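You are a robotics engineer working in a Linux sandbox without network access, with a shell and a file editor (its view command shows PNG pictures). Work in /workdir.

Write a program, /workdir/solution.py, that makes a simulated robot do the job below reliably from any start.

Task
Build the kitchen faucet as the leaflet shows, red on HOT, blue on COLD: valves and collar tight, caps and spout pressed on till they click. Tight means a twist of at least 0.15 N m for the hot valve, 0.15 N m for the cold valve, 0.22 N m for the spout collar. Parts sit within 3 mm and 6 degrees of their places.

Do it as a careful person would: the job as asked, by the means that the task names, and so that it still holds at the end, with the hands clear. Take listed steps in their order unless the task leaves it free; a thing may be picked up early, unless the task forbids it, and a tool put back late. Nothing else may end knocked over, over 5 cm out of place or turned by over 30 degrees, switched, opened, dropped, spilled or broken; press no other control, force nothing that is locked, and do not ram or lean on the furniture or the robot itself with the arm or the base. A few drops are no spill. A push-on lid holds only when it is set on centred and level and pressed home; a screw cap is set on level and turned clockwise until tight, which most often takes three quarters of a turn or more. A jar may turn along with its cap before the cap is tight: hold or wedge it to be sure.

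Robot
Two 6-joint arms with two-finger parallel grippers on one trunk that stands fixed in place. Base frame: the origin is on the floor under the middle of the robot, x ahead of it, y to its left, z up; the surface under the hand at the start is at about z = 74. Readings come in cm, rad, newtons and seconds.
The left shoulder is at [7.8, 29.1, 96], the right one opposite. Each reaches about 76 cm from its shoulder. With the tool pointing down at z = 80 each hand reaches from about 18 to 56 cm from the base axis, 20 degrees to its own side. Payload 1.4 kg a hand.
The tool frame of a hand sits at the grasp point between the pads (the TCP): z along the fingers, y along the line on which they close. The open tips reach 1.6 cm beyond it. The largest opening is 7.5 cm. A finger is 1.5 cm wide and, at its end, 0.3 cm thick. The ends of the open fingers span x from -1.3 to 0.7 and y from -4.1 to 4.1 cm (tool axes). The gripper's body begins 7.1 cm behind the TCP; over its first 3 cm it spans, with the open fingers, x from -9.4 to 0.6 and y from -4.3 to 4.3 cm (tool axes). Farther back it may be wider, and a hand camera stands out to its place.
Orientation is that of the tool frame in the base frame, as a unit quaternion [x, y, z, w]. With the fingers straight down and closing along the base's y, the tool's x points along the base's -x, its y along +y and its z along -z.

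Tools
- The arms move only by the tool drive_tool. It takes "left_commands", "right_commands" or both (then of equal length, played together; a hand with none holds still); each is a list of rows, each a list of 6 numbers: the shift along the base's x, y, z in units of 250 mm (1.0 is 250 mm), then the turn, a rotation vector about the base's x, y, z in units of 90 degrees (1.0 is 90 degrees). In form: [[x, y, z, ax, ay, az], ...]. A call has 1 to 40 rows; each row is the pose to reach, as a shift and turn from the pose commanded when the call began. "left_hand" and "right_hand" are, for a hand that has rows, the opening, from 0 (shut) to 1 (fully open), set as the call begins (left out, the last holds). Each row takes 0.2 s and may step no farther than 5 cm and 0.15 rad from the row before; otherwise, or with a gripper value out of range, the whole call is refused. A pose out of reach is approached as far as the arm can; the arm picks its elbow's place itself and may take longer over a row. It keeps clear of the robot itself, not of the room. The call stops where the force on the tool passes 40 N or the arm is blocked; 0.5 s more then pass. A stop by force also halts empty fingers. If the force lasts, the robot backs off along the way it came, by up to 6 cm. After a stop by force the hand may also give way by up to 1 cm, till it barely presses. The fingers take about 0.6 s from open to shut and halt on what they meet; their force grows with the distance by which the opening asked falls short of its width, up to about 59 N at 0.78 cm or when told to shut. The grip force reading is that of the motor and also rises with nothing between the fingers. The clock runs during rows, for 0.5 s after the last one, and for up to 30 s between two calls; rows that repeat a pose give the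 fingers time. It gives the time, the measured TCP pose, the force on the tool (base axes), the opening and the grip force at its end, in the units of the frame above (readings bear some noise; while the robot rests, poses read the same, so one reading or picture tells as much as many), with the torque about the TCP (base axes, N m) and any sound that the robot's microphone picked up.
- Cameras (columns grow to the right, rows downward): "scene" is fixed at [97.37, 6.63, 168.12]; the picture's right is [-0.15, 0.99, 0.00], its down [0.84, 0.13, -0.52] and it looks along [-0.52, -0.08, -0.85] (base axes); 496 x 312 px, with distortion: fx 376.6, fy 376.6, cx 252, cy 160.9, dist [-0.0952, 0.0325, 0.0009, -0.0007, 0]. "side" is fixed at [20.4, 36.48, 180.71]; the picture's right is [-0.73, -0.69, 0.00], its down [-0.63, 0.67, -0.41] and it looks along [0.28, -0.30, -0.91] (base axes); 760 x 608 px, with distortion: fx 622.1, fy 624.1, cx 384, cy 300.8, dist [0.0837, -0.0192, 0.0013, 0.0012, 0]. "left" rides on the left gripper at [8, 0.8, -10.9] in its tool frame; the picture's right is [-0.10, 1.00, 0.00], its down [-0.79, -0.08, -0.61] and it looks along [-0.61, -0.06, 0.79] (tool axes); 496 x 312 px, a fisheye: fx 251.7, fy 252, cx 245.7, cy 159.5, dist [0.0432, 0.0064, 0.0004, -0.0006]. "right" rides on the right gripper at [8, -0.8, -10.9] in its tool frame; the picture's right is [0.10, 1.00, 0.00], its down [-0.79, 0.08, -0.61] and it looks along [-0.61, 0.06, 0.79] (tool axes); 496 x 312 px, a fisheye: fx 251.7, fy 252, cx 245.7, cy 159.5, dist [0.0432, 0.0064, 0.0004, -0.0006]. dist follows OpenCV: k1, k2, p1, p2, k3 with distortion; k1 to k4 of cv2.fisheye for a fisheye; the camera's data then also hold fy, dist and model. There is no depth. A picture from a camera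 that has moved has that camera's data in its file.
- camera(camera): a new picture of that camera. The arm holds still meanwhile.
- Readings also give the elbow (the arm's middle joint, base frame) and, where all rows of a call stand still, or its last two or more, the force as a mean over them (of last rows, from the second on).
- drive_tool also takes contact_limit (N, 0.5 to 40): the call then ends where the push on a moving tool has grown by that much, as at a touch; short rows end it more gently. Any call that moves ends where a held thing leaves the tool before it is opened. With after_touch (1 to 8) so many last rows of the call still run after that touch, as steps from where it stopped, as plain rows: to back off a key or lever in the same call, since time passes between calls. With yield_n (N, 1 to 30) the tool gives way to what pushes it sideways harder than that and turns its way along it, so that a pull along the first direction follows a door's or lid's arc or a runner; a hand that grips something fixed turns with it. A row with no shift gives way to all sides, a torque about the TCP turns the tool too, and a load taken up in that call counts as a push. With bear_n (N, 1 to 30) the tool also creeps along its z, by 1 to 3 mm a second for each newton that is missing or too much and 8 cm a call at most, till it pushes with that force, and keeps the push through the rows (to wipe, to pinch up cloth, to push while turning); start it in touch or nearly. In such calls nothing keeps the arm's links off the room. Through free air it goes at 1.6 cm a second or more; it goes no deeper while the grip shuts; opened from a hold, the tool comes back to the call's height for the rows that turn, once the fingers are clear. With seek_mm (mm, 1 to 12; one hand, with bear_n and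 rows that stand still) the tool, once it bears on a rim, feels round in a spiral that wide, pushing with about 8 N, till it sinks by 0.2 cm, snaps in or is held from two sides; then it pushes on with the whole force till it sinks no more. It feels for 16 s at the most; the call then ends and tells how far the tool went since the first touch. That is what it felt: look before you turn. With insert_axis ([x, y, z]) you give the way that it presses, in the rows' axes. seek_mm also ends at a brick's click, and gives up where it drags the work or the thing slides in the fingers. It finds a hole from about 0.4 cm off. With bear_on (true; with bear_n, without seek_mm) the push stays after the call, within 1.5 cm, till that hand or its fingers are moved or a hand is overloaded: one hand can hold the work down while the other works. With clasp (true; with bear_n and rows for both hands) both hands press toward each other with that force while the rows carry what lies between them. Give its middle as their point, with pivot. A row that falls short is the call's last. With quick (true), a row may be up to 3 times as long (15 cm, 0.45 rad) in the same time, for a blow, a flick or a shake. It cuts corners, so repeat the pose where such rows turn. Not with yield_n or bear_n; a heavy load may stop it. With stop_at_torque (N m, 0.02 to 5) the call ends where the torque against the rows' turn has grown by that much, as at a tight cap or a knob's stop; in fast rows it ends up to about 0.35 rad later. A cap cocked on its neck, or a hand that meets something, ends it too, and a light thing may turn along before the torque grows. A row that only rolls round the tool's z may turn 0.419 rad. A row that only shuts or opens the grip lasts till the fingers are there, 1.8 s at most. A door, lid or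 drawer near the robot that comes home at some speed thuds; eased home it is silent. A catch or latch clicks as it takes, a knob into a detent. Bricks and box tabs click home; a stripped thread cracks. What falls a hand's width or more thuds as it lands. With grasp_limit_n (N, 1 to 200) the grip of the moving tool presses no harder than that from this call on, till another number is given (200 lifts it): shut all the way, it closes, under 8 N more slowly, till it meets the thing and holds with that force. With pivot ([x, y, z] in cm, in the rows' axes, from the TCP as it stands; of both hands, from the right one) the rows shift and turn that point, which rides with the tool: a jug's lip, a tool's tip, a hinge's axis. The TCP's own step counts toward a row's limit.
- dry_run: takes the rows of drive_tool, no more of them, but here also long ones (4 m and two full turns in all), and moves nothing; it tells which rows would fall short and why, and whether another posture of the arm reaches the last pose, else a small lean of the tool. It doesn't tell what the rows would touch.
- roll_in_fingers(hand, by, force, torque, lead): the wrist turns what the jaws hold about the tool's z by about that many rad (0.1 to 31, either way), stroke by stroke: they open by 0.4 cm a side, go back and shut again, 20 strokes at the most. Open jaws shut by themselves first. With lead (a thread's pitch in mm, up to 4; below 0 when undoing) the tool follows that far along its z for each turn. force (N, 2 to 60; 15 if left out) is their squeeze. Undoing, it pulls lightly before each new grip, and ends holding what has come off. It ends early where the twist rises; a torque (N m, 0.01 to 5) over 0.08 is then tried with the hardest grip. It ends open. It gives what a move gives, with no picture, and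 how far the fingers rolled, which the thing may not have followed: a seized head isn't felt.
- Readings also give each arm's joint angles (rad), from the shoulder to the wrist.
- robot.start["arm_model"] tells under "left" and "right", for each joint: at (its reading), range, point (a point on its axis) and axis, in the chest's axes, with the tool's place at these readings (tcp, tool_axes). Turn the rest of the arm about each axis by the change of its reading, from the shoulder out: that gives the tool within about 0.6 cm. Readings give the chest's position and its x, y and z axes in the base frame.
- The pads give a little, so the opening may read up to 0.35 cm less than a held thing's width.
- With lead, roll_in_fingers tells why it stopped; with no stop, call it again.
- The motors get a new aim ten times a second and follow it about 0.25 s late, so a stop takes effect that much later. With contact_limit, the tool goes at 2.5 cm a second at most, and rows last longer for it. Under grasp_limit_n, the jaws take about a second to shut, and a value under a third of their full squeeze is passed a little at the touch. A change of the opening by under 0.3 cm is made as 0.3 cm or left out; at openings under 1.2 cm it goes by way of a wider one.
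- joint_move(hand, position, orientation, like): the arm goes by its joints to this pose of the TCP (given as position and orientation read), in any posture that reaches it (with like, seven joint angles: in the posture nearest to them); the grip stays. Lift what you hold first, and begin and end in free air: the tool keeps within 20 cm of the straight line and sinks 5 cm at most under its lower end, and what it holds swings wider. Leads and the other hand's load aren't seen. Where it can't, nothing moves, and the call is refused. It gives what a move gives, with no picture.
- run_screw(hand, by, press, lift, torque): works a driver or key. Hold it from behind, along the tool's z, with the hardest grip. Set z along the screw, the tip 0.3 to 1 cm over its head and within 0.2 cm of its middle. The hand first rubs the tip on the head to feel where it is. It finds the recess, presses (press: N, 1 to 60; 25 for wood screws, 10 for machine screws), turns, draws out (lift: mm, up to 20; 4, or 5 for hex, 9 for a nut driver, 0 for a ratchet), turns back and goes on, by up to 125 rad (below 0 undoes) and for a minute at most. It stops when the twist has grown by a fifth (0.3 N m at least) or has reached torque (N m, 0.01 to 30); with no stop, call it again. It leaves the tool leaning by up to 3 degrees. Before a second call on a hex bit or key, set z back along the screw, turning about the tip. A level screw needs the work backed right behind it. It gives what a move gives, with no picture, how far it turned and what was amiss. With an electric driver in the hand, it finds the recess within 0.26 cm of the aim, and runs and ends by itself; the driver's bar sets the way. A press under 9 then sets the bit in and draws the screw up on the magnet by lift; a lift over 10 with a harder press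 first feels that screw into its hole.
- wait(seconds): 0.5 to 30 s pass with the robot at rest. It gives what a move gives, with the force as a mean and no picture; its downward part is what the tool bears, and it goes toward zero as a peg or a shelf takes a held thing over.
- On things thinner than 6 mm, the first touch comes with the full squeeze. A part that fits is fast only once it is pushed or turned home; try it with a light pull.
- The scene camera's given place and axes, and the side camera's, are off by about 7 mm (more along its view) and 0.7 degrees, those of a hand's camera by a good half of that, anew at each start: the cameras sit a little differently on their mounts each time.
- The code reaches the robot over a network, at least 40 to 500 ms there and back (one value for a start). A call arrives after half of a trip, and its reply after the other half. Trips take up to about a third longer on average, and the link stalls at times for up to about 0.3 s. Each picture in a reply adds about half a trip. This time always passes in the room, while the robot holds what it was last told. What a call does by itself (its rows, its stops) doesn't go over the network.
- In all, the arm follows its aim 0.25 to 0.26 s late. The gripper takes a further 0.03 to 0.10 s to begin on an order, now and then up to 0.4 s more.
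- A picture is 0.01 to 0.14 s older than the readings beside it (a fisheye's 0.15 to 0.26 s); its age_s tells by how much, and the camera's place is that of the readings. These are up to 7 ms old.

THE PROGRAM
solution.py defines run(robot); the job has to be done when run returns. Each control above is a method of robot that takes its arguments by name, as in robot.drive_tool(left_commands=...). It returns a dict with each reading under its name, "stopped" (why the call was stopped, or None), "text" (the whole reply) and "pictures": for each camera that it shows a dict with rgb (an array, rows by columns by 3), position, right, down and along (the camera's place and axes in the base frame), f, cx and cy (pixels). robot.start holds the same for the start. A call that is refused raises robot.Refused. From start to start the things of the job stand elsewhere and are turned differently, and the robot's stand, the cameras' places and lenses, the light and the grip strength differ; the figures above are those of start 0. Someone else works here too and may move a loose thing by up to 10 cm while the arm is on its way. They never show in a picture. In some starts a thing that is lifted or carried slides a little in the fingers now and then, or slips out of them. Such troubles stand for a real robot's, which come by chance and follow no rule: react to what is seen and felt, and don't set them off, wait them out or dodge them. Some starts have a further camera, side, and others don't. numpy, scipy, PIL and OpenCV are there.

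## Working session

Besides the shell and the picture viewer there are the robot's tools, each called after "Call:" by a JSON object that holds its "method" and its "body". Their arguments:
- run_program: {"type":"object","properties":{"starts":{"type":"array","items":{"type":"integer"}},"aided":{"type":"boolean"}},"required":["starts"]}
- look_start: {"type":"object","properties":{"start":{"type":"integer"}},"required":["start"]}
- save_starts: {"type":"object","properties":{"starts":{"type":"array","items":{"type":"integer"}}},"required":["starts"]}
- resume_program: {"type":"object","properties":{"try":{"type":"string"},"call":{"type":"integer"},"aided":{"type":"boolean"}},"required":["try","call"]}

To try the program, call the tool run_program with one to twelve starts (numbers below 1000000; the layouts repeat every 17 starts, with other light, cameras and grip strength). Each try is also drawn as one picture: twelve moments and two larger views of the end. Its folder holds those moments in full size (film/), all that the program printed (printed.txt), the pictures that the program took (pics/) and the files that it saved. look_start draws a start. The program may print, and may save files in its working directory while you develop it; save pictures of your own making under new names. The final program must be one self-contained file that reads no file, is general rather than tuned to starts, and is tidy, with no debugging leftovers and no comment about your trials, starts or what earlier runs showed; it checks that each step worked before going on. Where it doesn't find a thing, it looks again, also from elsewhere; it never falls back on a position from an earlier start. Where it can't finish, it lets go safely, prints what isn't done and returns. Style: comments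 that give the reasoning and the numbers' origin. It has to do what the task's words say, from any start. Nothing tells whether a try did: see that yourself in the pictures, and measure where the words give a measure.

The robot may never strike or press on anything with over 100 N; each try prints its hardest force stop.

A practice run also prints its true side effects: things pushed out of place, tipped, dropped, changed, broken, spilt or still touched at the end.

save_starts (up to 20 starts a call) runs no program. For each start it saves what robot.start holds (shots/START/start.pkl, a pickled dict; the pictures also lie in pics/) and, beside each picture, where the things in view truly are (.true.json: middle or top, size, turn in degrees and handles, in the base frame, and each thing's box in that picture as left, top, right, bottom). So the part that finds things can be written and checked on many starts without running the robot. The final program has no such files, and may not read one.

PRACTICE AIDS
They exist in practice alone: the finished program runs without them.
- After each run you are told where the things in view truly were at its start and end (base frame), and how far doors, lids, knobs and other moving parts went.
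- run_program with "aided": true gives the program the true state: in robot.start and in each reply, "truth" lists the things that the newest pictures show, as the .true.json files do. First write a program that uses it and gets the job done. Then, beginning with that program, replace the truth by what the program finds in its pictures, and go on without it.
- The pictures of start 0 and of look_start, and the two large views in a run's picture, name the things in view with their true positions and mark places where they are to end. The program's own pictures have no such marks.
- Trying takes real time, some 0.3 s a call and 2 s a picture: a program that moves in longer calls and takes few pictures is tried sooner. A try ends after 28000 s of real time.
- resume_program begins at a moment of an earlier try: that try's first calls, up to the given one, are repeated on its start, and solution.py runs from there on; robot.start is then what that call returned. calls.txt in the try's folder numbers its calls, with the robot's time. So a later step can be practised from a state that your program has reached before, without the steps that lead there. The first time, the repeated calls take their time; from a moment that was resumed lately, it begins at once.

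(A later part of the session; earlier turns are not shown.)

```bash
cd /workdir && cat src/65_grips.py src/75_hands.py
```

```text
# ------------------------------------------------------------------ ways to hold the parts

PAD = np.array([0.05, 0.0, 0.7])     # the point between the pads that is brought onto a part
TILT_STEP = math.radians(7.5)
TILTS = TILT_STEP * np.arange(-24, 24)


class Grip:
    """A place on a part for the pads, which close along its y on that width. Only a grip that
    builds is steady enough to put the part in; the others serve to move it on the table.
    tilts (rad) is the range in which the tool may lean, if the part's shape doesn't tell that,
    and offer is how the part is held off line as it goes in."""

    def __init__(self, place, width, cost=0.0, builds=True, tilts=None, offer=np.eye(4)):
        self.place, self.width, self.cost, self.builds, self.tilts, self.offer = place, width, cost, builds, tilts, offer
        self.opening = min(width + 2.0, FULL_OPENING)
        self.tools = place @ pointing(0, TILTS) @ shift(*-PAD)

    def holds(self, opening):
        """Whether shut fingers with this opening have the part as meant; the pads give a little."""
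        return max(self.width - 0.75, EMPTY) < opening < self.width + 0.5


class Handling:
    """A kind's outline as an obstacle, its grips, and how many turns of it are alike to the hand."""

    def __init__(self, kind, grips, alike=24, solids=None):
        radii, heights = np.hypot(*kind.body[:, :2].T), kind.body[:, 2]
        self.kind, self.grips = kind, grips
        self.solids = solids or [drum(np.eye(4), radii.max() + 0.1, 0, heights.max() + 0.1)]
        self.spins = spin(Z, np.arange(alike) * 2 * math.pi / alike)
        self.points = kind.body[np.unique(np.round(kind.body / 0.5), axis=0, return_index=True)[1]]
        # Let go at under half the lean at which it would topple, a standing part rocks back.
        self.lean = min(0.45 * math.atan2(radii[heights < 0.2].max(), heights.mean()), 3 * TILT_STEP)
        self.barred = {grip: self.barred_tilts(grip) for grip in grips}

    def barred_tilts(self, grip):
        """The tilts at which the shutting hand would meet a thicker piece of the part first."""
        if grip.tilts is not None:
            return (TILTS < grip.tilts[0]) | (TILTS > grip.tilts[1])
        return np.array([Fingers(grip.width + 0.3, tool).contains(self.points).any() for tool in grip.tools])

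    def clear_way(self, tool):
        """How far a hand at this pose, in the part's frame, has to draw back to be clear of the part."""
        x, y, z = carry(inverse(tool), self.points).T
        return np.clip(TIP + 2.0 - z[(np.abs(y) < 4.5) & (x > -6) & (x < 2)].min(), 4.0, 9.0)


def end_to_end(length, cost):
    return Grip(shift(z=length / 2) @ spin(X, math.pi / 2), length, cost, builds=False)


def on_arc(angle, turn):
    """A grip on the spout's arc, angle from its top toward the outlet. The farther it is from
    the foot, the more the push that seats the spout twists it in the fingers."""
    lever = ARC_RADIUS * (1 + math.sin(angle))
    return Grip(shift(-lever, 0, ARC_HEIGHT + ARC_RADIUS * math.cos(angle)) @ spin(Z, turn), 1.8, (lever / 9) ** 2)


def by_wall(side, builds):
    """The soft seal only stays round if it is pinched by its wall, with one fingertip in its hole.
    It is offered to its post with its free side low and a little beyond, to hook in behind that.
    A hand that leans far reaches farther, but can't do this."""
    return Grip(shift(0, 1.385 * side, 1.1), 0.63, builds=builds, tilts=(-0.01, 0.55) if builds else (0.55, 0.95),
                offer=shift(y=-0.25 * side) @ spin(X, 0.18 * side))


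def valve_handling(kind):
    return Handling(kind, [Grip(shift(z=5.1), 0.7), Grip(shift(z=1.55), 2.9, 0.7, builds=False), end_to_end(6.7, 2.5)],
                    solids=[drum(np.eye(4), 1.5, 0, 3.7), drum(np.eye(4), 0.7, 3.7, 6.7)])


def cap_handling(kind):
    """A cap is put on held high, or the fingertips would land on the handle before it clicks."""
    return Handling(kind, [Grip(shift(z=1.35), 1.94), Grip(shift(z=0.5), 1.94, 0.5, builds=False)])


HANDLING = {each.kind: each for each in [
    Handling(WASHER, [Grip(shift(z=2.25), 0.54), Grip(shift(z=0.5), 1.84, 1.0, builds=False)]),
    valve_handling(HOT_VALVE), valve_handling(COLD_VALVE),
    Handling(SHROUD, [Grip(shift(z=2.3), 4.2)]),
    # A handle is held by two opposite balls; in a tight place, by the nearest one alone.
    Handling(HANDLE, [Grip(shift(z=0.8), 6.0)] + [Grip(shift(-2.58, 0, 0.8) @ spin(Z, turn), 1.24, 1.5, builds=False, tilts=(0.0, 1.1))
                                                  for turn in (-0.35, 0.0, 0.35)], alike=4),
    cap_handling(HOT_CAP), cap_handling(COLD_CAP),
    Handling(SEAL, [by_wall(side, builds) for builds in (True, False) for side in (-1, 1)]),
    Handling(COLLAR, [Grip(shift(z=3.3), 3.3), end_to_end(4.8, 1.5)]),
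    Handling(SPOUT, [on_arc(angle, 0) for angle in (-0.6, -0.15, 0.35, 0.8)] + [on_arc(-0.6, math.pi)]
             + [Grip(shift(z=6.5) @ spin(Z, turn), 1.8, 1.5) for turn in (-math.pi / 2, math.pi / 2)], alike=1,
             solids=[drum(np.eye(4), 1.1, 0, 13), block(shift(-ARC_RADIUS), 6.4, 0.9, 13, 17.1),
                     drum(shift(-2 * ARC_RADIUS), 1.1, 8.7, 13)])]}


def solids_of(things):
    return [solid for thing in things for solid in placed(thing.pose, HANDLING[thing.shape].solids)]


def upright(pose):
    return abs(pose[2, 2]) > 0.8


# ------------------------------------------------------------------ choosing a way

class Move:
    """A part's way from one place to the next: the tool's poses where it takes it and lets go,
    and the pose in which it then rests, which is None if that is its place in the faucet."""

    def __init__(self, cost=np.inf, arm=None, grip=None, pick=None, put=None, rest=None):
        self.cost, self.arm, self.grip, self.pick, self.put, self.rest = cost, arm, grip, pick, put, rest


class Planner:
    """Finds the next move that brings a part nearer to its goal.

    Where no grip suits both its place and the goal, the part is set down on the way: standing
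    if that can be done, else lying but better turned. solids[arm] is what an arm must keep
    clear of, and shunned are tool poses at which something went wrong before."""

    RESTAGING = 1.5      # the cost of setting a part down and taking it anew

    def __init__(self, kind, scene, solids, shunned):
        self.kind, self.handling, self.scene, self.solids, self.shunned = kind, HANDLING[kind], scene, solids, shunned
        self.ways = [(arm, grip) for arm in solids for grip in self.handling.grips]

    def reaches(self, arm, grip, pose, wanted, askews=(0.0,), lift=3.0, on_ground=True):
        """For each wanted tilt of the grip: the least cost of having the hand on a part at this
        pose, and the tool's pose for it. A lying part may be taken askew; it swivels as the fingers shut."""
        tools = pose @ self.handling.spins[:, None] @ (grip.tools if on_ground else grip.offer @ grip.tools)
        pads = carry(tools, [PAD])[..., 0, :]
        askew = np.reshape(askews, (-1, 1, 1))
        tools = shift(*np.moveaxis(pads, -1, 0)) @ spin(Z, askew) @ shift(*np.moveaxis(-pads, -1, 0)) @ tools
        costs = 3 * askew ** 2 + 4 * tools[..., 2, 1] ** 2
        able = wanted & (tools[..., 2, 2] < -0.35) & (np.abs(tools[..., 2, 1]) < 0.6)
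        able[able] = arm.room(tools[able]) > 0.04
        some = tools[able]
        if on_ground:       # the fingertips stay 2 mm over it, so the pads may have to go higher on the part
            tips = carry(some, hand_shape(arm.side, grip.opening)[0][:, :3])
            rise = np.maximum((self.scene.ground(tips) + 0.2 - tips[..., 2]).max(-1, initial=0), 0)
            tools[able] = some = raised(some, rise)
            costs[able] += np.where(rise < 1.0, 3 * rise ** 2, np.inf)
        way = np.array([some, backed(some, 2.5), backed(some, 5.0), raised(some, lift)])
        costs[able] += np.array([1, 0.5, 0.3, 0.3]) @ strain(arm, way, grip.opening, self.solids[arm])
        costs[able] += 0.15 * solve_joints(arm.side, some)[0][:, 5] ** 2      # other things alike, the wrist stays straight
        for bad in self.shunned:
            costs[able] += 3 * np.exp(-(angle_between(bad, some) / 0.4) ** 2 - ((place_of(some) - place_of(bad)) ** 2).sum(1) / 9)
        if len(askews) > 1:
            able &= costs < 12
            local = inverse(tools[able]) @ pose
            able[able] = ~np.any([Fingers(grip.opening - 0.4, shift(z=-back)).contains(carry(local, self.handling.points)).any(-1)
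                                  for back in (0, 1.5, 3)], axis=0)
        costs = np.where(able, costs, np.inf).reshape(-1, len(TILTS))
        best = costs.argmin(0), np.arange(len(TILTS))
        return costs[best], tools.reshape(-1, len(TILTS), 4, 4)[best]

    def builds(self, goal, lift):
        """For each arm, grip and tilt, the move's end that puts the part in at the goal."""
        ends = {}
        for arm, grip in self.ways:
            costs, tools = self.reaches(arm, grip, goal, ~self.handling.barred[grip] & grip.builds, lift=lift, on_ground=False)
            # With the fingers nearly upright the push goes straight through the grip. Leaning
            # backward, the hand sees the part end-on and stands in the other one's view.
            costs = costs + 2 * (TILTS - 0.15) ** 2 + 8 * np.minimum(TILTS, 0) ** 2
            ends[arm, grip] = [Move(cost, put=tool) for cost, tool in zip(costs, tools)]
        return ends

    def best(self, pose, ends, askews=(0.0,)):
        """The cheapest move that begins with the part at this pose and has one of these ends."""
        moves = [Move()]
        for arm, grip in self.ways:
            onward = np.array([end.cost for end in ends[arm, grip]])
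            costs, tools = self.reaches(arm, grip, pose, np.isfinite(onward), askews)
            k = np.argmin(costs + onward)
            end = ends[arm, grip][k]
            moves.append(Move(costs[k] + onward[k] + grip.cost, arm, grip, tools[k], end.put, end.rest))
        return min(moves, key=lambda move: move.cost)

    def widened(self, ends, rests, keep=True):
        """The ends that leave the part at one of the rests for a further move, and the given ones if kept."""
        wider = {way: [move if keep else Move() for move in moves] for way, moves in ends.items()}
        for rest in rests:
            onward = self.best(rest, ends).cost + self.RESTAGING
            most = int((self.handling.lean if upright(rest) else 3 * TILT_STEP) / TILT_STEP + 0.1)
            for arm, grip in self.ways if onward < 20 else []:
                free = ~self.handling.barred[grip]
                costs, tools = self.reaches(arm, grip, rest, free)
                # Held at a neighbouring tilt, the part is let go leaning and drops into its rest.
                for k, lean in itertools.product(np.flatnonzero(costs < 20), range(-most, most + 1)):
                    held, cost = (k + lean) % len(TILTS), onward + costs[k] + 0.4 * lean ** 2
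                    if free[held] and cost < wider[arm, grip][held].cost:
                        wider[arm, grip][held] = Move(cost, put=tools[k], rest=rest)
        return wider

    def plan(self, pose, goal, lift, spots, for_later=False):
        """The first move of the best way to the goal; for later, that one has to end on the table."""
        askews = (0.0,) if upright(pose) else np.radians([0, 15, -15, 30, -30])
        standing = [shift(*spot) for spot in spots if self.kind is not SPOUT]
        lying = [shift(*spot) @ spin(Z, yaw) @ rest for spot in spots[:4] for yaw in np.arange(8) * math.pi / 4
                 for rest in self.kind.rests if not upright(rest)]
        ends = self.builds(goal, lift)
        if for_later:
            return self.best(pose, self.widened(ends, standing, keep=False), askews)
        for rests, good_enough in (([], 2.5), (standing, 7.0), (lying, np.inf)):
            ends = self.widened(ends, rests)
            move = self.best(pose, ends, askews)
            if move.cost < good_enough:
                break
        return move


def free_spots(scene, solids, count=9):
    """Places on the table, well apart, that have room round them and are handy for an arm or both."""
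    places = carry(scene.faucet.pose, [(x, y, TABLE) for x in np.arange(-22, 20, 1.5) for y in np.arange(-42, 43, 1.5)])
    room = np.min([solid.gap(places + 1.0 * UP) for solid in solids], axis=0)
    spans = np.linalg.norm(places[:, None, :2] - [arm_base(side)[:2] for side in SIDES.values()], axis=-1)
    worth = np.minimum(room, 8) - 0.15 * np.abs(spans.min(1) - 34) - 0.1 * np.maximum(spans.max(1) - 45, 0).clip(0, 15)
    worth -= 0.25 * np.maximum(14 - scene.to_edge(places), 0)
    worth[(room < 4) | (places[:, 0] < 22)] = -np.inf
    spots = []
    while len(spots) < count and worth.max() > -np.inf:
        spots.append(places[worth.argmax()])
        worth[np.linalg.norm(places - spots[-1], axis=1) < 7] = -np.inf
    return spots


# ------------------------------------------------------------------ taking and putting

class Hands(Crew):
    """Takes parts, sets them down and feels for what they meet."""

    def __init__(self, robot):
        super().__init__(robot)
        self.shunned = []        # tool poses at which a part couldn't be taken

    def approach(self, arm, goal):
        """Move gently to the goal; tells whether the hand got there without meeting anything."""
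        for _ in range(5):       # friction can feign a touch, so go on while there is headway
            before = place_of(arm.pose)
            if arm.drive(goal, step=1.0, contact_limit=8) or distance(before, place_of(arm.pose)) < 0.15:
                break
        if distance(place_of(arm.pose), place_of(goal)) < 0.8 and arm.settle(goal, 0.1):
            return True
        self.relax(arm)
        return False

    def sink(self, arm, depth, push, steer=lambda: np.zeros(3), done=lambda: False):
        """Lower the hand in steps of 2 mm by depth, or till it stalls and pushes with that force.
        Tells whether it got that deep freely. steer() gives the sideways error to take out on the way."""
        heights, free = [arm.pose[2, 3]], []
        for _ in range(int(depth / 0.2 + push) + 8):
            left = depth - (heights[0] - heights[-1])
            stalled = len(heights) > 2 and heights[-3] - heights[-1] < 0.2
            force = arm.reading("force")[2] - min(np.median(free or [8.0]), 8.0)
            if left < 0.05 or done() or force > (push if stalled else push + 12):
                return left < 0.05 and force < push / 2
            self.insist(arm.nudge(0.6 * steer() - np.clip(left, 0.12, 0.2) * UP, rest=1))
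            heights.append(arm.pose[2, 3])
            # While the hand keeps up with its steps, the force that is read is only the joints' friction.
            if len(free) < 2 or heights[-2] - heights[-1] > 0.12 and len(free) < 4:
                free.append(arm.reading("force")[2])
        return False

    def press(self, arm, push):
        """Push down till something clicks, with about that force at most. The soft arm would
        swerve and tilt under the load and jam the part, so that is taken out at each step."""
        start, clicks = arm.pose, self.rig.clicks
        for _ in range(45):
            way, about = place_of(start) - place_of(arm.pose), rotvec_between(arm.pose, start)
            if self.rig.clicks > clicks or arm.reading("force")[2] > push or way[2] > 1.2:
                break
            self.insist(arm.nudge(0.7 * beyond(way * [1, 1, 0], 0.08) - 0.15 * UP, 0.7 * beyond(about, 0.007), rest=1))

    def relax(self, arm):
        """Take the push off: the soft joints would spring as the fingers open."""
        self.insist(arm.drive(arm.pose))

    def take(self, move, part, pictures):
        """Pick the loose part up. The pictures are close ones of the same arm."""
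        arm, grip, kind = move.arm, move.grip, part.shape
        back = HANDLING[kind].clear_way(inverse(part.pose) @ move.pick)
        self.shunned.append(move.pick)      # unless it turns out well
        self.go(arm, backed(move.pick, back), opening=grip.opening)

        # A last look shows whether it is still there, and from where it counts most.
        last = self.look(arm)
        seen = self.scene.rested(part.located(pictures[-2:] + [last], spread_of(0.25, (0.02, 0.02, 0.06)), self.scene.hiding()))
        if any(fit.picture is last and fit.count > 25 and fit.support < 0.4 * kind.usual for fit in seen.fits):
            raise Setback(f"the {kind.name} doesn't show where it should")
        tool = seen.pose @ inverse(part.pose) @ move.pick
        flat = np.ptp(carry(seen.pose, kind.body)[:, 2]) < 0.9
        if not self.approach(arm, raised(tool, 0.4 * flat)):
            self.withdraw(arm, back)
            raise Setback(f"the fingers met something on their way to the {kind.name}")
        if flat:     # a flat thing is only caught with the fingertips right on the ground
            self.sink(arm, 1.2, 2.5, steer=lambda: (place_of(tool) - place_of(arm.pose)) * [1, 1, 0])
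            self.relax(arm)
        arm.hold_still(6, opening=0.0)
        if not grip.holds(arm.width):
            self.let_go(arm, grip.opening, back)
            raise Setback(f"the fingers didn't catch the {kind.name}")
        self.shunned.pop()
        self.scene.loose.remove(part)
        pose = inverse(arm.pose) @ seen.pose
        if kind.period:      # of its like turns, the one that has the grip's place at the pads
            pose = min(pose @ spin(Z, np.arange(0, 6.2, kind.period)), key=lambda pose: distance(carry(pose, place_of(grip.place)), PAD))
        elif abs(pose[1, 2]) < 0.7:      # a round part is taken to lie with its y along the hand's
            pose = pose @ spin(Z, heading(pose[1]) - math.pi / 2)
        arm.held, arm.grip = Thing(kind, centred(pose, grip)), grip
        pops = len(self.rig.pops)
        self.insist(arm.nudge((3.0 + 1.0 * (kind is SPOUT)) * UP, step=1.0))
        del self.rig.pops[pops:]      # it may have come off a place where it was half clipped on

    def withdraw(self, arm, way):
        """Draw the fingers back along their length, and a little upward."""
        self.insist(arm.drive(raised(backed(arm.pose, way), 0.6), step=1.5))

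    def let_go(self, arm, opening, way):
        self.relax(arm)
        arm.hold_still(2, opening=opening)
        arm.held = None
        if arm.width < opening - 0.6:      # they have run into something, and would wedge against it
            arm.hold_still(1, opening=max(arm.width - 0.3, 0.0))
        self.withdraw(arm, way)

    def set_down(self, arm, put, rest=None):
        """Leave the held part on the table, with the tool at about this pose, to be taken anew.

        Unless it is known in which rest it will end, it is looked for afterwards."""
        kind, opening = arm.held.shape, min(arm.width + 2.0, FULL_OPENING)
        lowest = carry(put @ arm.held.pose, kind.body)[:, 2].min() - 0.05
        above = raised(put, TABLE + 0.9 - lowest)
        self.go(arm, raised(above, 2.5))
        self.approach(arm, above)
        self.sink(arm, 2.0, 3.0)
        part, way = arm.holding(), HANDLING[kind].clear_way(inverse(arm.held.pose))
        if rest is not None:
            part.pose = turned_like(shift(*(part.middle - carry(rest, kind.middle))[:2]) @ rest, part.pose, 0.0)
        self.relax(arm)
        (self.scene.lost if rest is None else self.scene.loose).append(part)
        self.let_go(arm, opening, way)

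    def lay_aside(self, arm):
        """Set the held part down on a free spot; it is tipped only as far as the hand needs to reach the table."""
        spots, puts, costs = free_spots(self.scene, self.things()), [], []
        for tip in (0.0, -0.35, 0.35, -0.7, 0.7):
            tool = arm.pose @ spin(Y, tip)
            part = Thing(arm.held.shape, tool @ arm.held.pose)
            lowest = min(carry(part.pose, part.shape.body)[:, 2].min(), lowest_tip(arm.side, arm.width + 2.0, tool) - 0.2)
            for spot, yaw in itertools.product(spots, np.radians(np.arange(-180, 180, 20))):
                puts.append(shift(*spot) @ spin(Z, yaw) @ shift(*-part.middle[:2], -lowest) @ tool)
                costs.append(6 * abs(tip))
        puts = np.array(puts)
        self.park(self.other(arm))
        costs += strain(arm, np.array([puts, raised(puts, 3.5), backed(puts, 5.0)]), FULL_OPENING, self.solids(arm)).sum(0)
        costs += 0.03 * np.linalg.norm(place_of(puts) - place_of(arm.pose), axis=1) + 0.2 * angle_between(puts, arm.pose)
        self.set_down(arm, puts[costs.argmin()])


def centred(pose, grip):
    """A part's pose in the tool frame once the shutting fingers have centred it and, if it lay askew, squared it."""
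    pad = carry(pose, place_of(grip.place))
    axis = pose[:3, 2] if abs(pose[1, 2]) < 0.7 else pose[:3, 2] * np.sign(pose[1, 2])
    square = unit(axis * ([1, 0, 1] if abs(pose[1, 2]) < 0.7 else [0, 1, 0]))
    return frame(pad * [1, 0, 1], np.cross(axis, square)) @ shift(*-pad) @ pose
```

```bash
cd /workdir && cat src/80_fit_in.py
```

```text
# ------------------------------------------------------------------ the leaflet's steps

class Step:
    """One step of the leaflet. The heights are those of the part's foot: where it first can meet
    what it goes onto, below which it is surely on, where it is let go, and where it ends. side
    is 1 for HOT, -1 for COLD. A part that clicks takes a push (N); one that screws, a twist (N m)."""

    def __init__(self, kind, side, entry, inside, release, seated, push=0.0, twist=0.0):
        self.kind, self.side, self.push, self.twist = kind, side, push, twist
        self.entry, self.inside, self.release, self.seated = entry, inside, release, seated
        self.rests_at = release if twist else seated      # once it is let go
        self.name = {1: "hot ", 0: "", -1: "cold "}[side] + kind.name.split()[-1]
        # The handles have to stand square and the spout to face the front; the others may have any turn.
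        self.period = kind.period if kind in (HANDLE, SPOUT) else 0.0


STEPS = (
    # The fingers can't open inside of the seat, so the washer falls its last 6 mm.
    [Step(WASHER, side, SEAT_TOP, 79.85, 79.4, 78.8) for side in (1, -1)]
    # A valve goes over the washer's stem, and its thread then draws it in by 5 mm.
    + [Step(kind, side, 81.6, 80.6, 80.0, 79.5, twist=0.15) for kind, side in ((HOT_VALVE, 1), (COLD_VALVE, -1))]
    + [Step(SHROUD, side, 81.9, 79.1, DECK_TOP, DECK_TOP) for side in (1, -1)]
    + [Step(HANDLE, side, 86.2, 84.1, 83.6, 83.6) for side in (1, -1)]
    + [Step(kind, side, 86.2, 85.75, 85.25, 85.25, push=16) for kind, side in ((HOT_CAP, 1), (COLD_CAP, -1))]
    # The finger in the seal doesn't pass over the post, so the seal is let go at its top.
    + [Step(SEAL, 0, POST_TOP + 0.2, 81.0, 80.8, DECK_TOP), Step(COLLAR, 0, POST_TOP, 79.9, 79.4, 78.9, twist=0.22),
       Step(SPOUT, 0, 83.7, 82.4, 81.5, 81.5, push=27)])


def next_try(misses):
    """Where to try a part next, off the measured middle of its place: the likeliest spot that no miss rules out."""
    spots = np.array([(x, y, 0) for x in np.arange(-10, 11) for y in np.arange(-10, 11)]) * 0.05
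    odds = np.exp(-0.5 * (spots ** 2).sum(1) / 0.17 ** 2)
    for miss in misses:
        odds *= 1 - 0.9 * np.exp(-0.5 * ((spots - miss) ** 2).sum(1) / 0.1 ** 2)
    return spots[odds.argmax()]


class Fitter(Hands):
    """Puts held parts into their places, and screws them tight."""

    def goal(self, step, height):
        return self.scene.front() @ shift(0, step.side * SEAT_Y, height)

    def approach_height(self, step):
        """From this height of its foot on, a part is well clear of what stands in its place."""
        tops = [solid.pose[2, 3] + solid.half[2] for solid in solids_of(self.scene.built)
                if over([solid], place_of(self.goal(step, 0))[None])[0]]
        return max(tops + [step.entry]) + 2.3

    def over_goal(self, arm, step, height):
        """The tool pose that has the held part in line with its place, its foot at this height."""
        return turned_like(self.goal(step, height), arm.holding().pose, step.period) @ arm.grip.offer @ inverse(arm.held.pose)

    def sideways(self, arm, step):
        """How far the held part's foot is off the axis of its place."""
        return (place_of(arm.holding().pose @ inverse(arm.grip.offer)) - place_of(self.goal(step, 0))) * [1, 1, 0]

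    # -------------------------------------------------------------- measuring at the faucet

    def anchored(self, picture, step, others, whole=None):
        """The picture with its place taken from the faucet in it, which is surer than the arm's readings."""
        fit = Fit(whole or self.scene.whole(), picture, shift(*place_of(self.goal(step, step.entry))), spread_of(0.25, 0.01), others)
        if fit.support > 0.3 and fit.count > 40:
            picture.put(self.scene.faucet.pose @ inverse(fit.pose) @ picture.pose, 0.03)
        return picture

    def post_watcher(self, arm, step, unlike=()):
        """Bring the other hand to where it sees the place of the arm's part from the side, if it can.

        A part swings about the line on which the fingers close, so it shows best along that."""
        watcher, put = self.other(arm), self.over_goal(arm, step, step.release)
        points = carry(self.goal(step, step.entry), [(x, y, z) for x in (-0.7, 0.7) for y in (-0.7, 0.7) for z in (0.1, 1.2)])
        azimuth = wrap(heading(put[:, 1]) - heading(points[0] - arm_base(watcher.side)), math.pi)
        hands = [arm.pose, put, raised(backed(put, HANDLING[step.kind].clear_way(inverse(arm.held.pose))), 0.6)]
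        pose, cost = self.viewpoint_for(watcher, points, 1.0, 21.0, azimuth, unlike,
                                        hiding=[Fingers(arm.width, self.over_goal(arm, step, step.entry + 0.6))],
                                        solids=[solid for hand in hands for solid in arm_solids(arm, hand)])
        if cost < 12:
            with contextlib.suppress(Setback):
                self.go(watcher, pose, opening=FULL_OPENING)

    def measure(self, arm, step, may_have_slid=False, twice=False):
        """See where the held part is: from its own hand and from the other, which may take two views."""
        pictures = [self.look(arm), self.look(self.other(arm))]
        if twice:
            self.post_watcher(arm, step, pictures[1:])
            pictures.append(self.look(self.other(arm)))
        held, fingers = arm.holding(), Fingers(arm.width, arm.pose)
        pictures = [self.anchored(picture, step, [held, fingers]) for picture in pictures]
        # The fingers fix it along their y; across that it may have slid or swung.
        pivot, others = arm.pose @ shift(*PAD), [self.scene.whole(), fingers]
        seen = held.located(pictures, spread_of((0.2, 0.15, 0.2), (0.012, 0.025, 0.02)), others, pivot)
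        if may_have_slid:
            swing = 0.2 if step.kind.size > 1.4 else 0.04      # a cap is too small to show its lean
            for slide in [(0, 0, 0), (0, 0, 0.9), (0.8, 0, 0.4), (-0.8, 0, 0.4), (0, 0, -0.9)]:
                slid = Thing(step.kind, arm.pose @ shift(*slide) @ arm.held.pose).located(
                    pictures, spread_of((0.5, 0.15, 0.5), (0.03, swing, 0.1)), others, pivot)
                seen = slid if slid.support > 1.12 * seen.support else seen
                if seen.support > 0.6 * step.kind.usual:
                    break
        if seen.support < 0.35 * step.kind.usual:
            raise Setback(f"the {step.kind.name} can't be made out in the hand")
        if step.kind is SPOUT:      # its own hand only sees the arc, which says little about the foot
            seen = Thing(SPIGOT, seen.pose).located(pictures[1:], spread_of(0.4, 0.02), others)
        arm.held = Thing(step.kind, inverse(arm.pose) @ seen.pose)
        return distance(place_of(seen.pose), place_of(held.pose)) + 3 * angle_between(seen.pose, turned_like(held.pose, seen.pose, step.period))

    # -------------------------------------------------------------- putting in

    def line_up(self, arm, step, twice):
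        """Bring the held part to just over its place, measuring till that changes nothing much."""
        self.measure(arm, step, may_have_slid=True, twice=twice)
        for _ in range(3):
            self.insist(arm.drive([self.over_goal(arm, step, height) for height in (arm.holding().pose[2, 3], step.entry + 0.6)], step=0.8))
            if self.measure(arm, step, twice=twice) < 0.25:
                break

    def insert(self, arm, step, put):
        """Lower the held part into its place, and press it home if it has to click."""
        self.go(arm, raised(put, self.approach_height(step) - step.release))
        self.post_watcher(arm, step)
        misses = []
        while len(misses) < 12:
            if len(misses) % 3 == 0:
                self.line_up(arm, step, twice=bool(misses) or step.kind is SPOUT)
            aim, clicks, entered = next_try(misses), self.rig.clicks, []
            arm.settle(shift(*aim) @ self.over_goal(arm, step, step.entry + 0.6))

            def steer():     # once it has entered, the part is guided by what it goes onto
                if arm.holding().pose[2, 3] < step.entry - 0.1:
                    return np.zeros(3)
                entered.append(self.sideways(arm, step))
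                return aim - entered[-1]

            def clicked():
                return self.rig.clicks > clicks

            depth = arm.holding().pose[2, 3] - step.release + 0.7 * (step.kind is not WASHER)
            if step.kind is WASHER:
                depth = min(depth, lowest_tip(arm.side, arm.width, arm.pose) - SEAT_TOP - 0.3)
            freely = self.sink(arm, depth, 4.0, steer, clicked)
            if step.push and not clicked() and arm.holding().pose[2, 3] < step.inside + 0.1 + 0.04 * len(misses):
                self.press(arm, step.push)
            beside = step.push and np.linalg.norm(self.sideways(arm, step)) > 0.25      # the push has made it slide off
            if clicked() or arm.holding().pose[2, 3] < (step.entry - 0.2 if freely else step.inside) and not beside:
                return
            misses.append(entered[-1] if entered else aim)
            self.relax(arm)
            self.insist(arm.nudge((step.entry + 0.7 - arm.holding().pose[2, 3]) * UP, step=0.5))
        self.insist(arm.nudge((self.approach_height(step) - step.entry) * UP, step=1.0))
        raise Setback(f"the {step.name} doesn't go in")

    def slip_on(self, arm):
        """Draw the seal's pinched side out over the post's edge, till its free side bears on the post."""
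        outward = unit(arm.pose[:3, 1] * [1, 1, 0]) * np.sign(arm.grip.place[1, 3])
        self.relax(arm)
        arm.settle(shift(*(0.55 * outward + 0.1 * UP)) @ arm.pose, 0.1)

    def hangs_on_post(self, step, part):
        return step.kind is SEAL and part.shape is SEAL and distance(part.middle, place_of(self.goal(step, 79.6))) < 1.5

    def ease_down(self, step, seal):
        """Free a seal that hangs cocked on its post: one fingertip wipes its high side off the
        top, then both push it down, astride the post. Returns the arm that has done it."""
        high, opening = -unit(seal.pose[:3, 2] * [1, 1, 0]), 2.4
        azimuths, tilts = np.meshgrid(np.radians(np.arange(-180, 180, 10)), np.arange(0, 0.8, 0.08))
        tools = self.goal(step, POST_TOP + 0.25) @ pointing(azimuths.ravel(), tilts.ravel()) @ shift(-0.55, 0, -TIP)
        costs = np.array([strain(arm, raised(tools, 1.0), opening, self.solids(arm, other_parked=True))
                          + strain(arm, np.array([raised(tools, -1.5), raised(tools, 4.0)]), opening, []).sum(0)
                          + 3 * tilts.ravel() ** 2 - 6 * (tools[:, :3, 1] @ high) ** 2 for arm in self.arms])
        which, k = np.unravel_index(costs.argmin(), costs.shape)
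        arm, astride = self.arms[which], tools[k]
        # The wiping finger starts over the ring's hole, which lies the farther out the steeper it hangs.
        top = (carry(seal.pose, SEAL.middle) - place_of(self.goal(step, 0))) @ high + 1.385 * seal.pose[2, 2]
        start = astride @ shift(y=min(top - 2.7, -1.5) * np.sign(astride[:3, 1] @ high))
        self.park(self.other(arm))
        self.go(arm, raised(start, 3.0), opening=opening)
        self.approach(arm, start)
        if not self.approach(arm, astride):      # the ring gives no farther, so the finger steps over it
            self.insist(arm.drive([shift(*-0.2 * high) @ arm.pose, raised(arm.pose, 1.2), raised(astride, 1.2)], step=0.6))
            arm.settle(raised(astride, 0.9))
        self.sink(arm, arm.pose[2, 3] - astride[2, 3] + 1.8, 8.0, lambda: (place_of(astride) - place_of(arm.pose)) * [1, 1, 0])
        self.insist(arm.drive([arm.pose, raised(astride, 1.0), raised(astride, 4.0)], step=1.0))
        arm.hold_still(1, opening=FULL_OPENING)
        return arm

    def perches(self, step, pose):
        """Where a part may be that has been let go over its place, turned like pose, or in any way if that is None."""
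        if step.kind is SEAL:      # it may hang on the post's edge, leaning any way, a little or steeply
            return [self.goal(step, 80.0) @ spin(Z, yaw) @ shift(out) @ spin(Y, lean) @ shift(*-SEAL.middle)
                    for out, lean, count in ((0.1, 0.45, 6), (0.7, 0.95, 12)) for yaw in np.arange(count) * 2 * math.pi / count]
        if pose is not None:
            return [pose, raised(pose, step.entry - pose[2, 3])]
        return [self.goal(step, height) @ spin(Z, yaw) for height in (step.release, step.entry) for yaw in step.kind.yaws(np.eye(4))[::2]]

    def check(self, arm, step, pose=None):
        """Look at the place of this step, over which the arm has just let go of a part at this pose,
        if one is given. Returns the part as it is seen, and whether it sits in its place."""
        goal = Thing(step.kind, self.goal(step, step.rests_at))
        goal.pose = turned_like(goal.pose, goal.pose if pose is None else pose, step.period)
        in_place, guesses = Thing(WASHER_STEM if step.kind is WASHER else step.kind, goal.pose), self.perches(step, pose)
        for close in (False, True)[pose is None:]:
            if close:
                self.unseen = solids_of([goal] + [Thing(step.kind, guess) for guess in guesses])
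                pictures, others = self.try_looks(arm, [(goal.middle, 0.5, 17 + step.kind.size, {"azimuth": a}) for a in (-0.6, 0.6)]), []
                self.unseen = []
            else:
                pictures, others = [self.look(arm), self.look(self.other(arm))], [Fingers(arm.width, arm.pose)]
            pictures = [self.anchored(picture, step, others + [goal]) for picture in pictures]
            others = others + [self.scene.whole()]
            seated = in_place.located(pictures, spread_of(0.1, 0.03), others)
            astray = max((Thing(step.kind, guess).located(pictures, spread_of(0.4, 0.15), others) for guess in guesses),
                         key=lambda part: part.support)
            seen = astray if astray.support > 1.2 * seated.support else seated
            seen.rating = seen.support / step.kind.usual
            # The task allows 3 mm and 6 degrees.
            askew = angle_between(seen.pose, turned_like(goal.pose, seen.pose, step.period))
            off = distance(place_of(seen.pose), place_of(goal.pose)) if step.kind is SPOUT else distance(seen.middle, goal.middle)
            if seen.rating > 0.5 and off < 0.35 and askew < (0.09 if step.kind is HANDLE else 0.2):
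                return seen, True
        return seen, False

    def square_up(self, step, spout):
        """Swivel the spout till its outlet faces the front within 1.3 degrees, which is 2.5 mm there."""
        goal, grip = self.goal(step, step.seated), on_arc(0.8, 0)
        planner = Planner(SPOUT, self.scene, {}, [])
        self.scene.built.remove(spout)
        planner.solids = {arm: self.solids(arm, other_parked=True) for arm in self.arms}
        whole = self.scene.whole()
        self.scene.built.append(spout)
        ways = [(cost + 2 * (tilt - 0.15) ** 2, arm, tool) for arm in self.arms
                for tilt, cost, tool in zip(TILTS, *planner.reaches(arm, grip, goal, np.abs(TILTS - 0.4) < 0.5))]
        cost, arm, tool = min(ways, key=lambda way: way[0])
        held, aim = inverse(goal) @ tool, 0.0
        for tried in range(5):
            # From above, the line of its arc shows against the faucet's edges.
            pictures = []
            for _ in range(2):
                pictures += self.try_looks(arm, [(carry(goal, (-4, 0, 6)), 0.1, 27.0, {"unlike": pictures})])
            seen = Thing(SPOUT, spout.pose).located([self.anchored(picture, step, [], whole) for picture in pictures],
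                                                    spread_of(0.15, (0.01, 0.01, 0.05)), [whole], goal @ shift(z=15))
            askew = heading((inverse(goal) @ seen.pose)[:, 0])
            spout.pose = goal @ spin(Z, askew)
            if abs(askew) < 0.022 or tried == 4 or cost > 10 or seen.support < 0.5 * SPOUT.usual:
                return
            aim -= 0.7 * askew * (tried > 0)      # what is left after a turn is the arm's own error
            self.go(arm, backed(spout.pose @ held, 5.0), opening=grip.opening)
            if self.approach(arm, spout.pose @ held):
                arm.hold_still(1, opening=0.0)
                arm.settle(goal @ spin(Z, aim) @ held)
            self.let_go(arm, grip.opening, 5.0)

    # -------------------------------------------------------------- screwing

    def strokes(self, centre, opening):
        """The arm, the tool's tilt, and the first azimuth and the sweep of the longest stroke that is clear."""
        best = (-np.inf,)
        azimuths, tilts = np.radians(np.arange(-180, 181, 10)), np.arange(0.1, 0.95, 0.08)
        for arm in self.arms:
            tools = centre @ pointing(azimuths[None], tilts[:, None] + 0 * azimuths) @ shift(*-PAD)
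            costs = (strain(arm, tools, opening, self.solids(arm, other_parked=True))
                     + strain(arm, raised(tools, -0.4), opening, []) + strain(arm, raised(tools, 7), opening, []))
            for (k, tilt), sixths in itertools.product(enumerate(tilts), (1, 2, 3)):
                worst = np.lib.stride_tricks.sliding_window_view(costs[k], 6 * sixths + 1).max(1)
                worth = 0.6 * sixths - worst.min() - 3 * (tilt - 0.26) ** 2
                if worth > best[0]:
                    best = worth, arm, tilt, azimuths[worst.argmin() + 6 * sixths], sixths * math.pi / 3
        if best[0] < -10:
            raise Setback("there is no room for the hand to turn")
        return best[1:]

    def screw(self, step, part):
        """Turn the part clockwise, stroke by stroke, till it takes well over the twist that is asked."""
        height, width = (81.8, 2.9) if step.kind is not COLLAR else (82.4, 3.3)
        centre, opening = self.goal(step, height), width + 1.5
        arm, tilt, first, sweep = self.strokes(centre, opening)

        def tools(start, end, press=0.0):
            azimuths = np.linspace(start, end, 2 + int(abs(end - start) / 0.11))[1:]
            return raised(centre, -press) @ pointing(azimuths, tilt) @ shift(*-PAD)

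        def azimuth():
            return first + wrap(heading((inverse(centre) @ arm.pose)[:, 1]) - math.pi / 2 - first + sweep / 2) - sweep / 2

        self.park(self.other(arm))
        start = tools(first, first)[-1]
        self.go(arm, raised(start, 7.0), opening=opening)
        turned, idle, tight = 0.0, [], False
        there = self.approach(arm, start)
        while there and not tight and turned < 5 * 2 * math.pi:        # three turns are usual
            arm.hold_still(1, opening=0.0)
            there = width - 0.7 < arm.width < width + 0.4
            for _ in range(12 * there):
                # The thread only takes under a light push, which the soft joints give for 3.5 mm.
                if arm.drive(tools(azimuth(), first - sweep, 0.35), stop_at_torque=0.35):
                    idle.append(arm.reading("ft_torque")[2])
                    break
                tight = self.holds_twist(arm, centre, np.median(idle or [0.1]) + step.twist + 0.2)
                if tight or azimuth() < first - sweep + 0.05:
                    break
            turned += first - azimuth()
            part.pose = self.goal(step, step.seated if tight else step.release) @ spin(Z, azimuth() + math.pi / 2)
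            self.relax(arm)
            arm.hold_still(1, opening=opening)
            if there and not tight:
                self.insist(arm.drive(tools(azimuth(), first), turn=0.14))
                arm.settle(start, 0.12)
        self.insist(arm.nudge(7.0 * UP))
        if not tight:
            raise Setback(f"the {step.name} doesn't get tight")

    def holds_twist(self, arm, centre, twist):
        """Turn on by small steps; tells whether the twist then rises to this and stays."""
        twists = []
        for _ in range(8):
            self.insist(arm.drive(centre @ spin(Z, -0.04) @ inverse(centre) @ arm.to_true(arm.aim), rest=3))
            twists.append(arm.reading("ft_torque")[2])
            if len(twists) > 1 and min(twists[-2:]) > twist:
                return True
            if len(twists) > 2 and twists[-1] < twists[-3] + 0.1 and twists[-1] < twist:
                break
        return False
```

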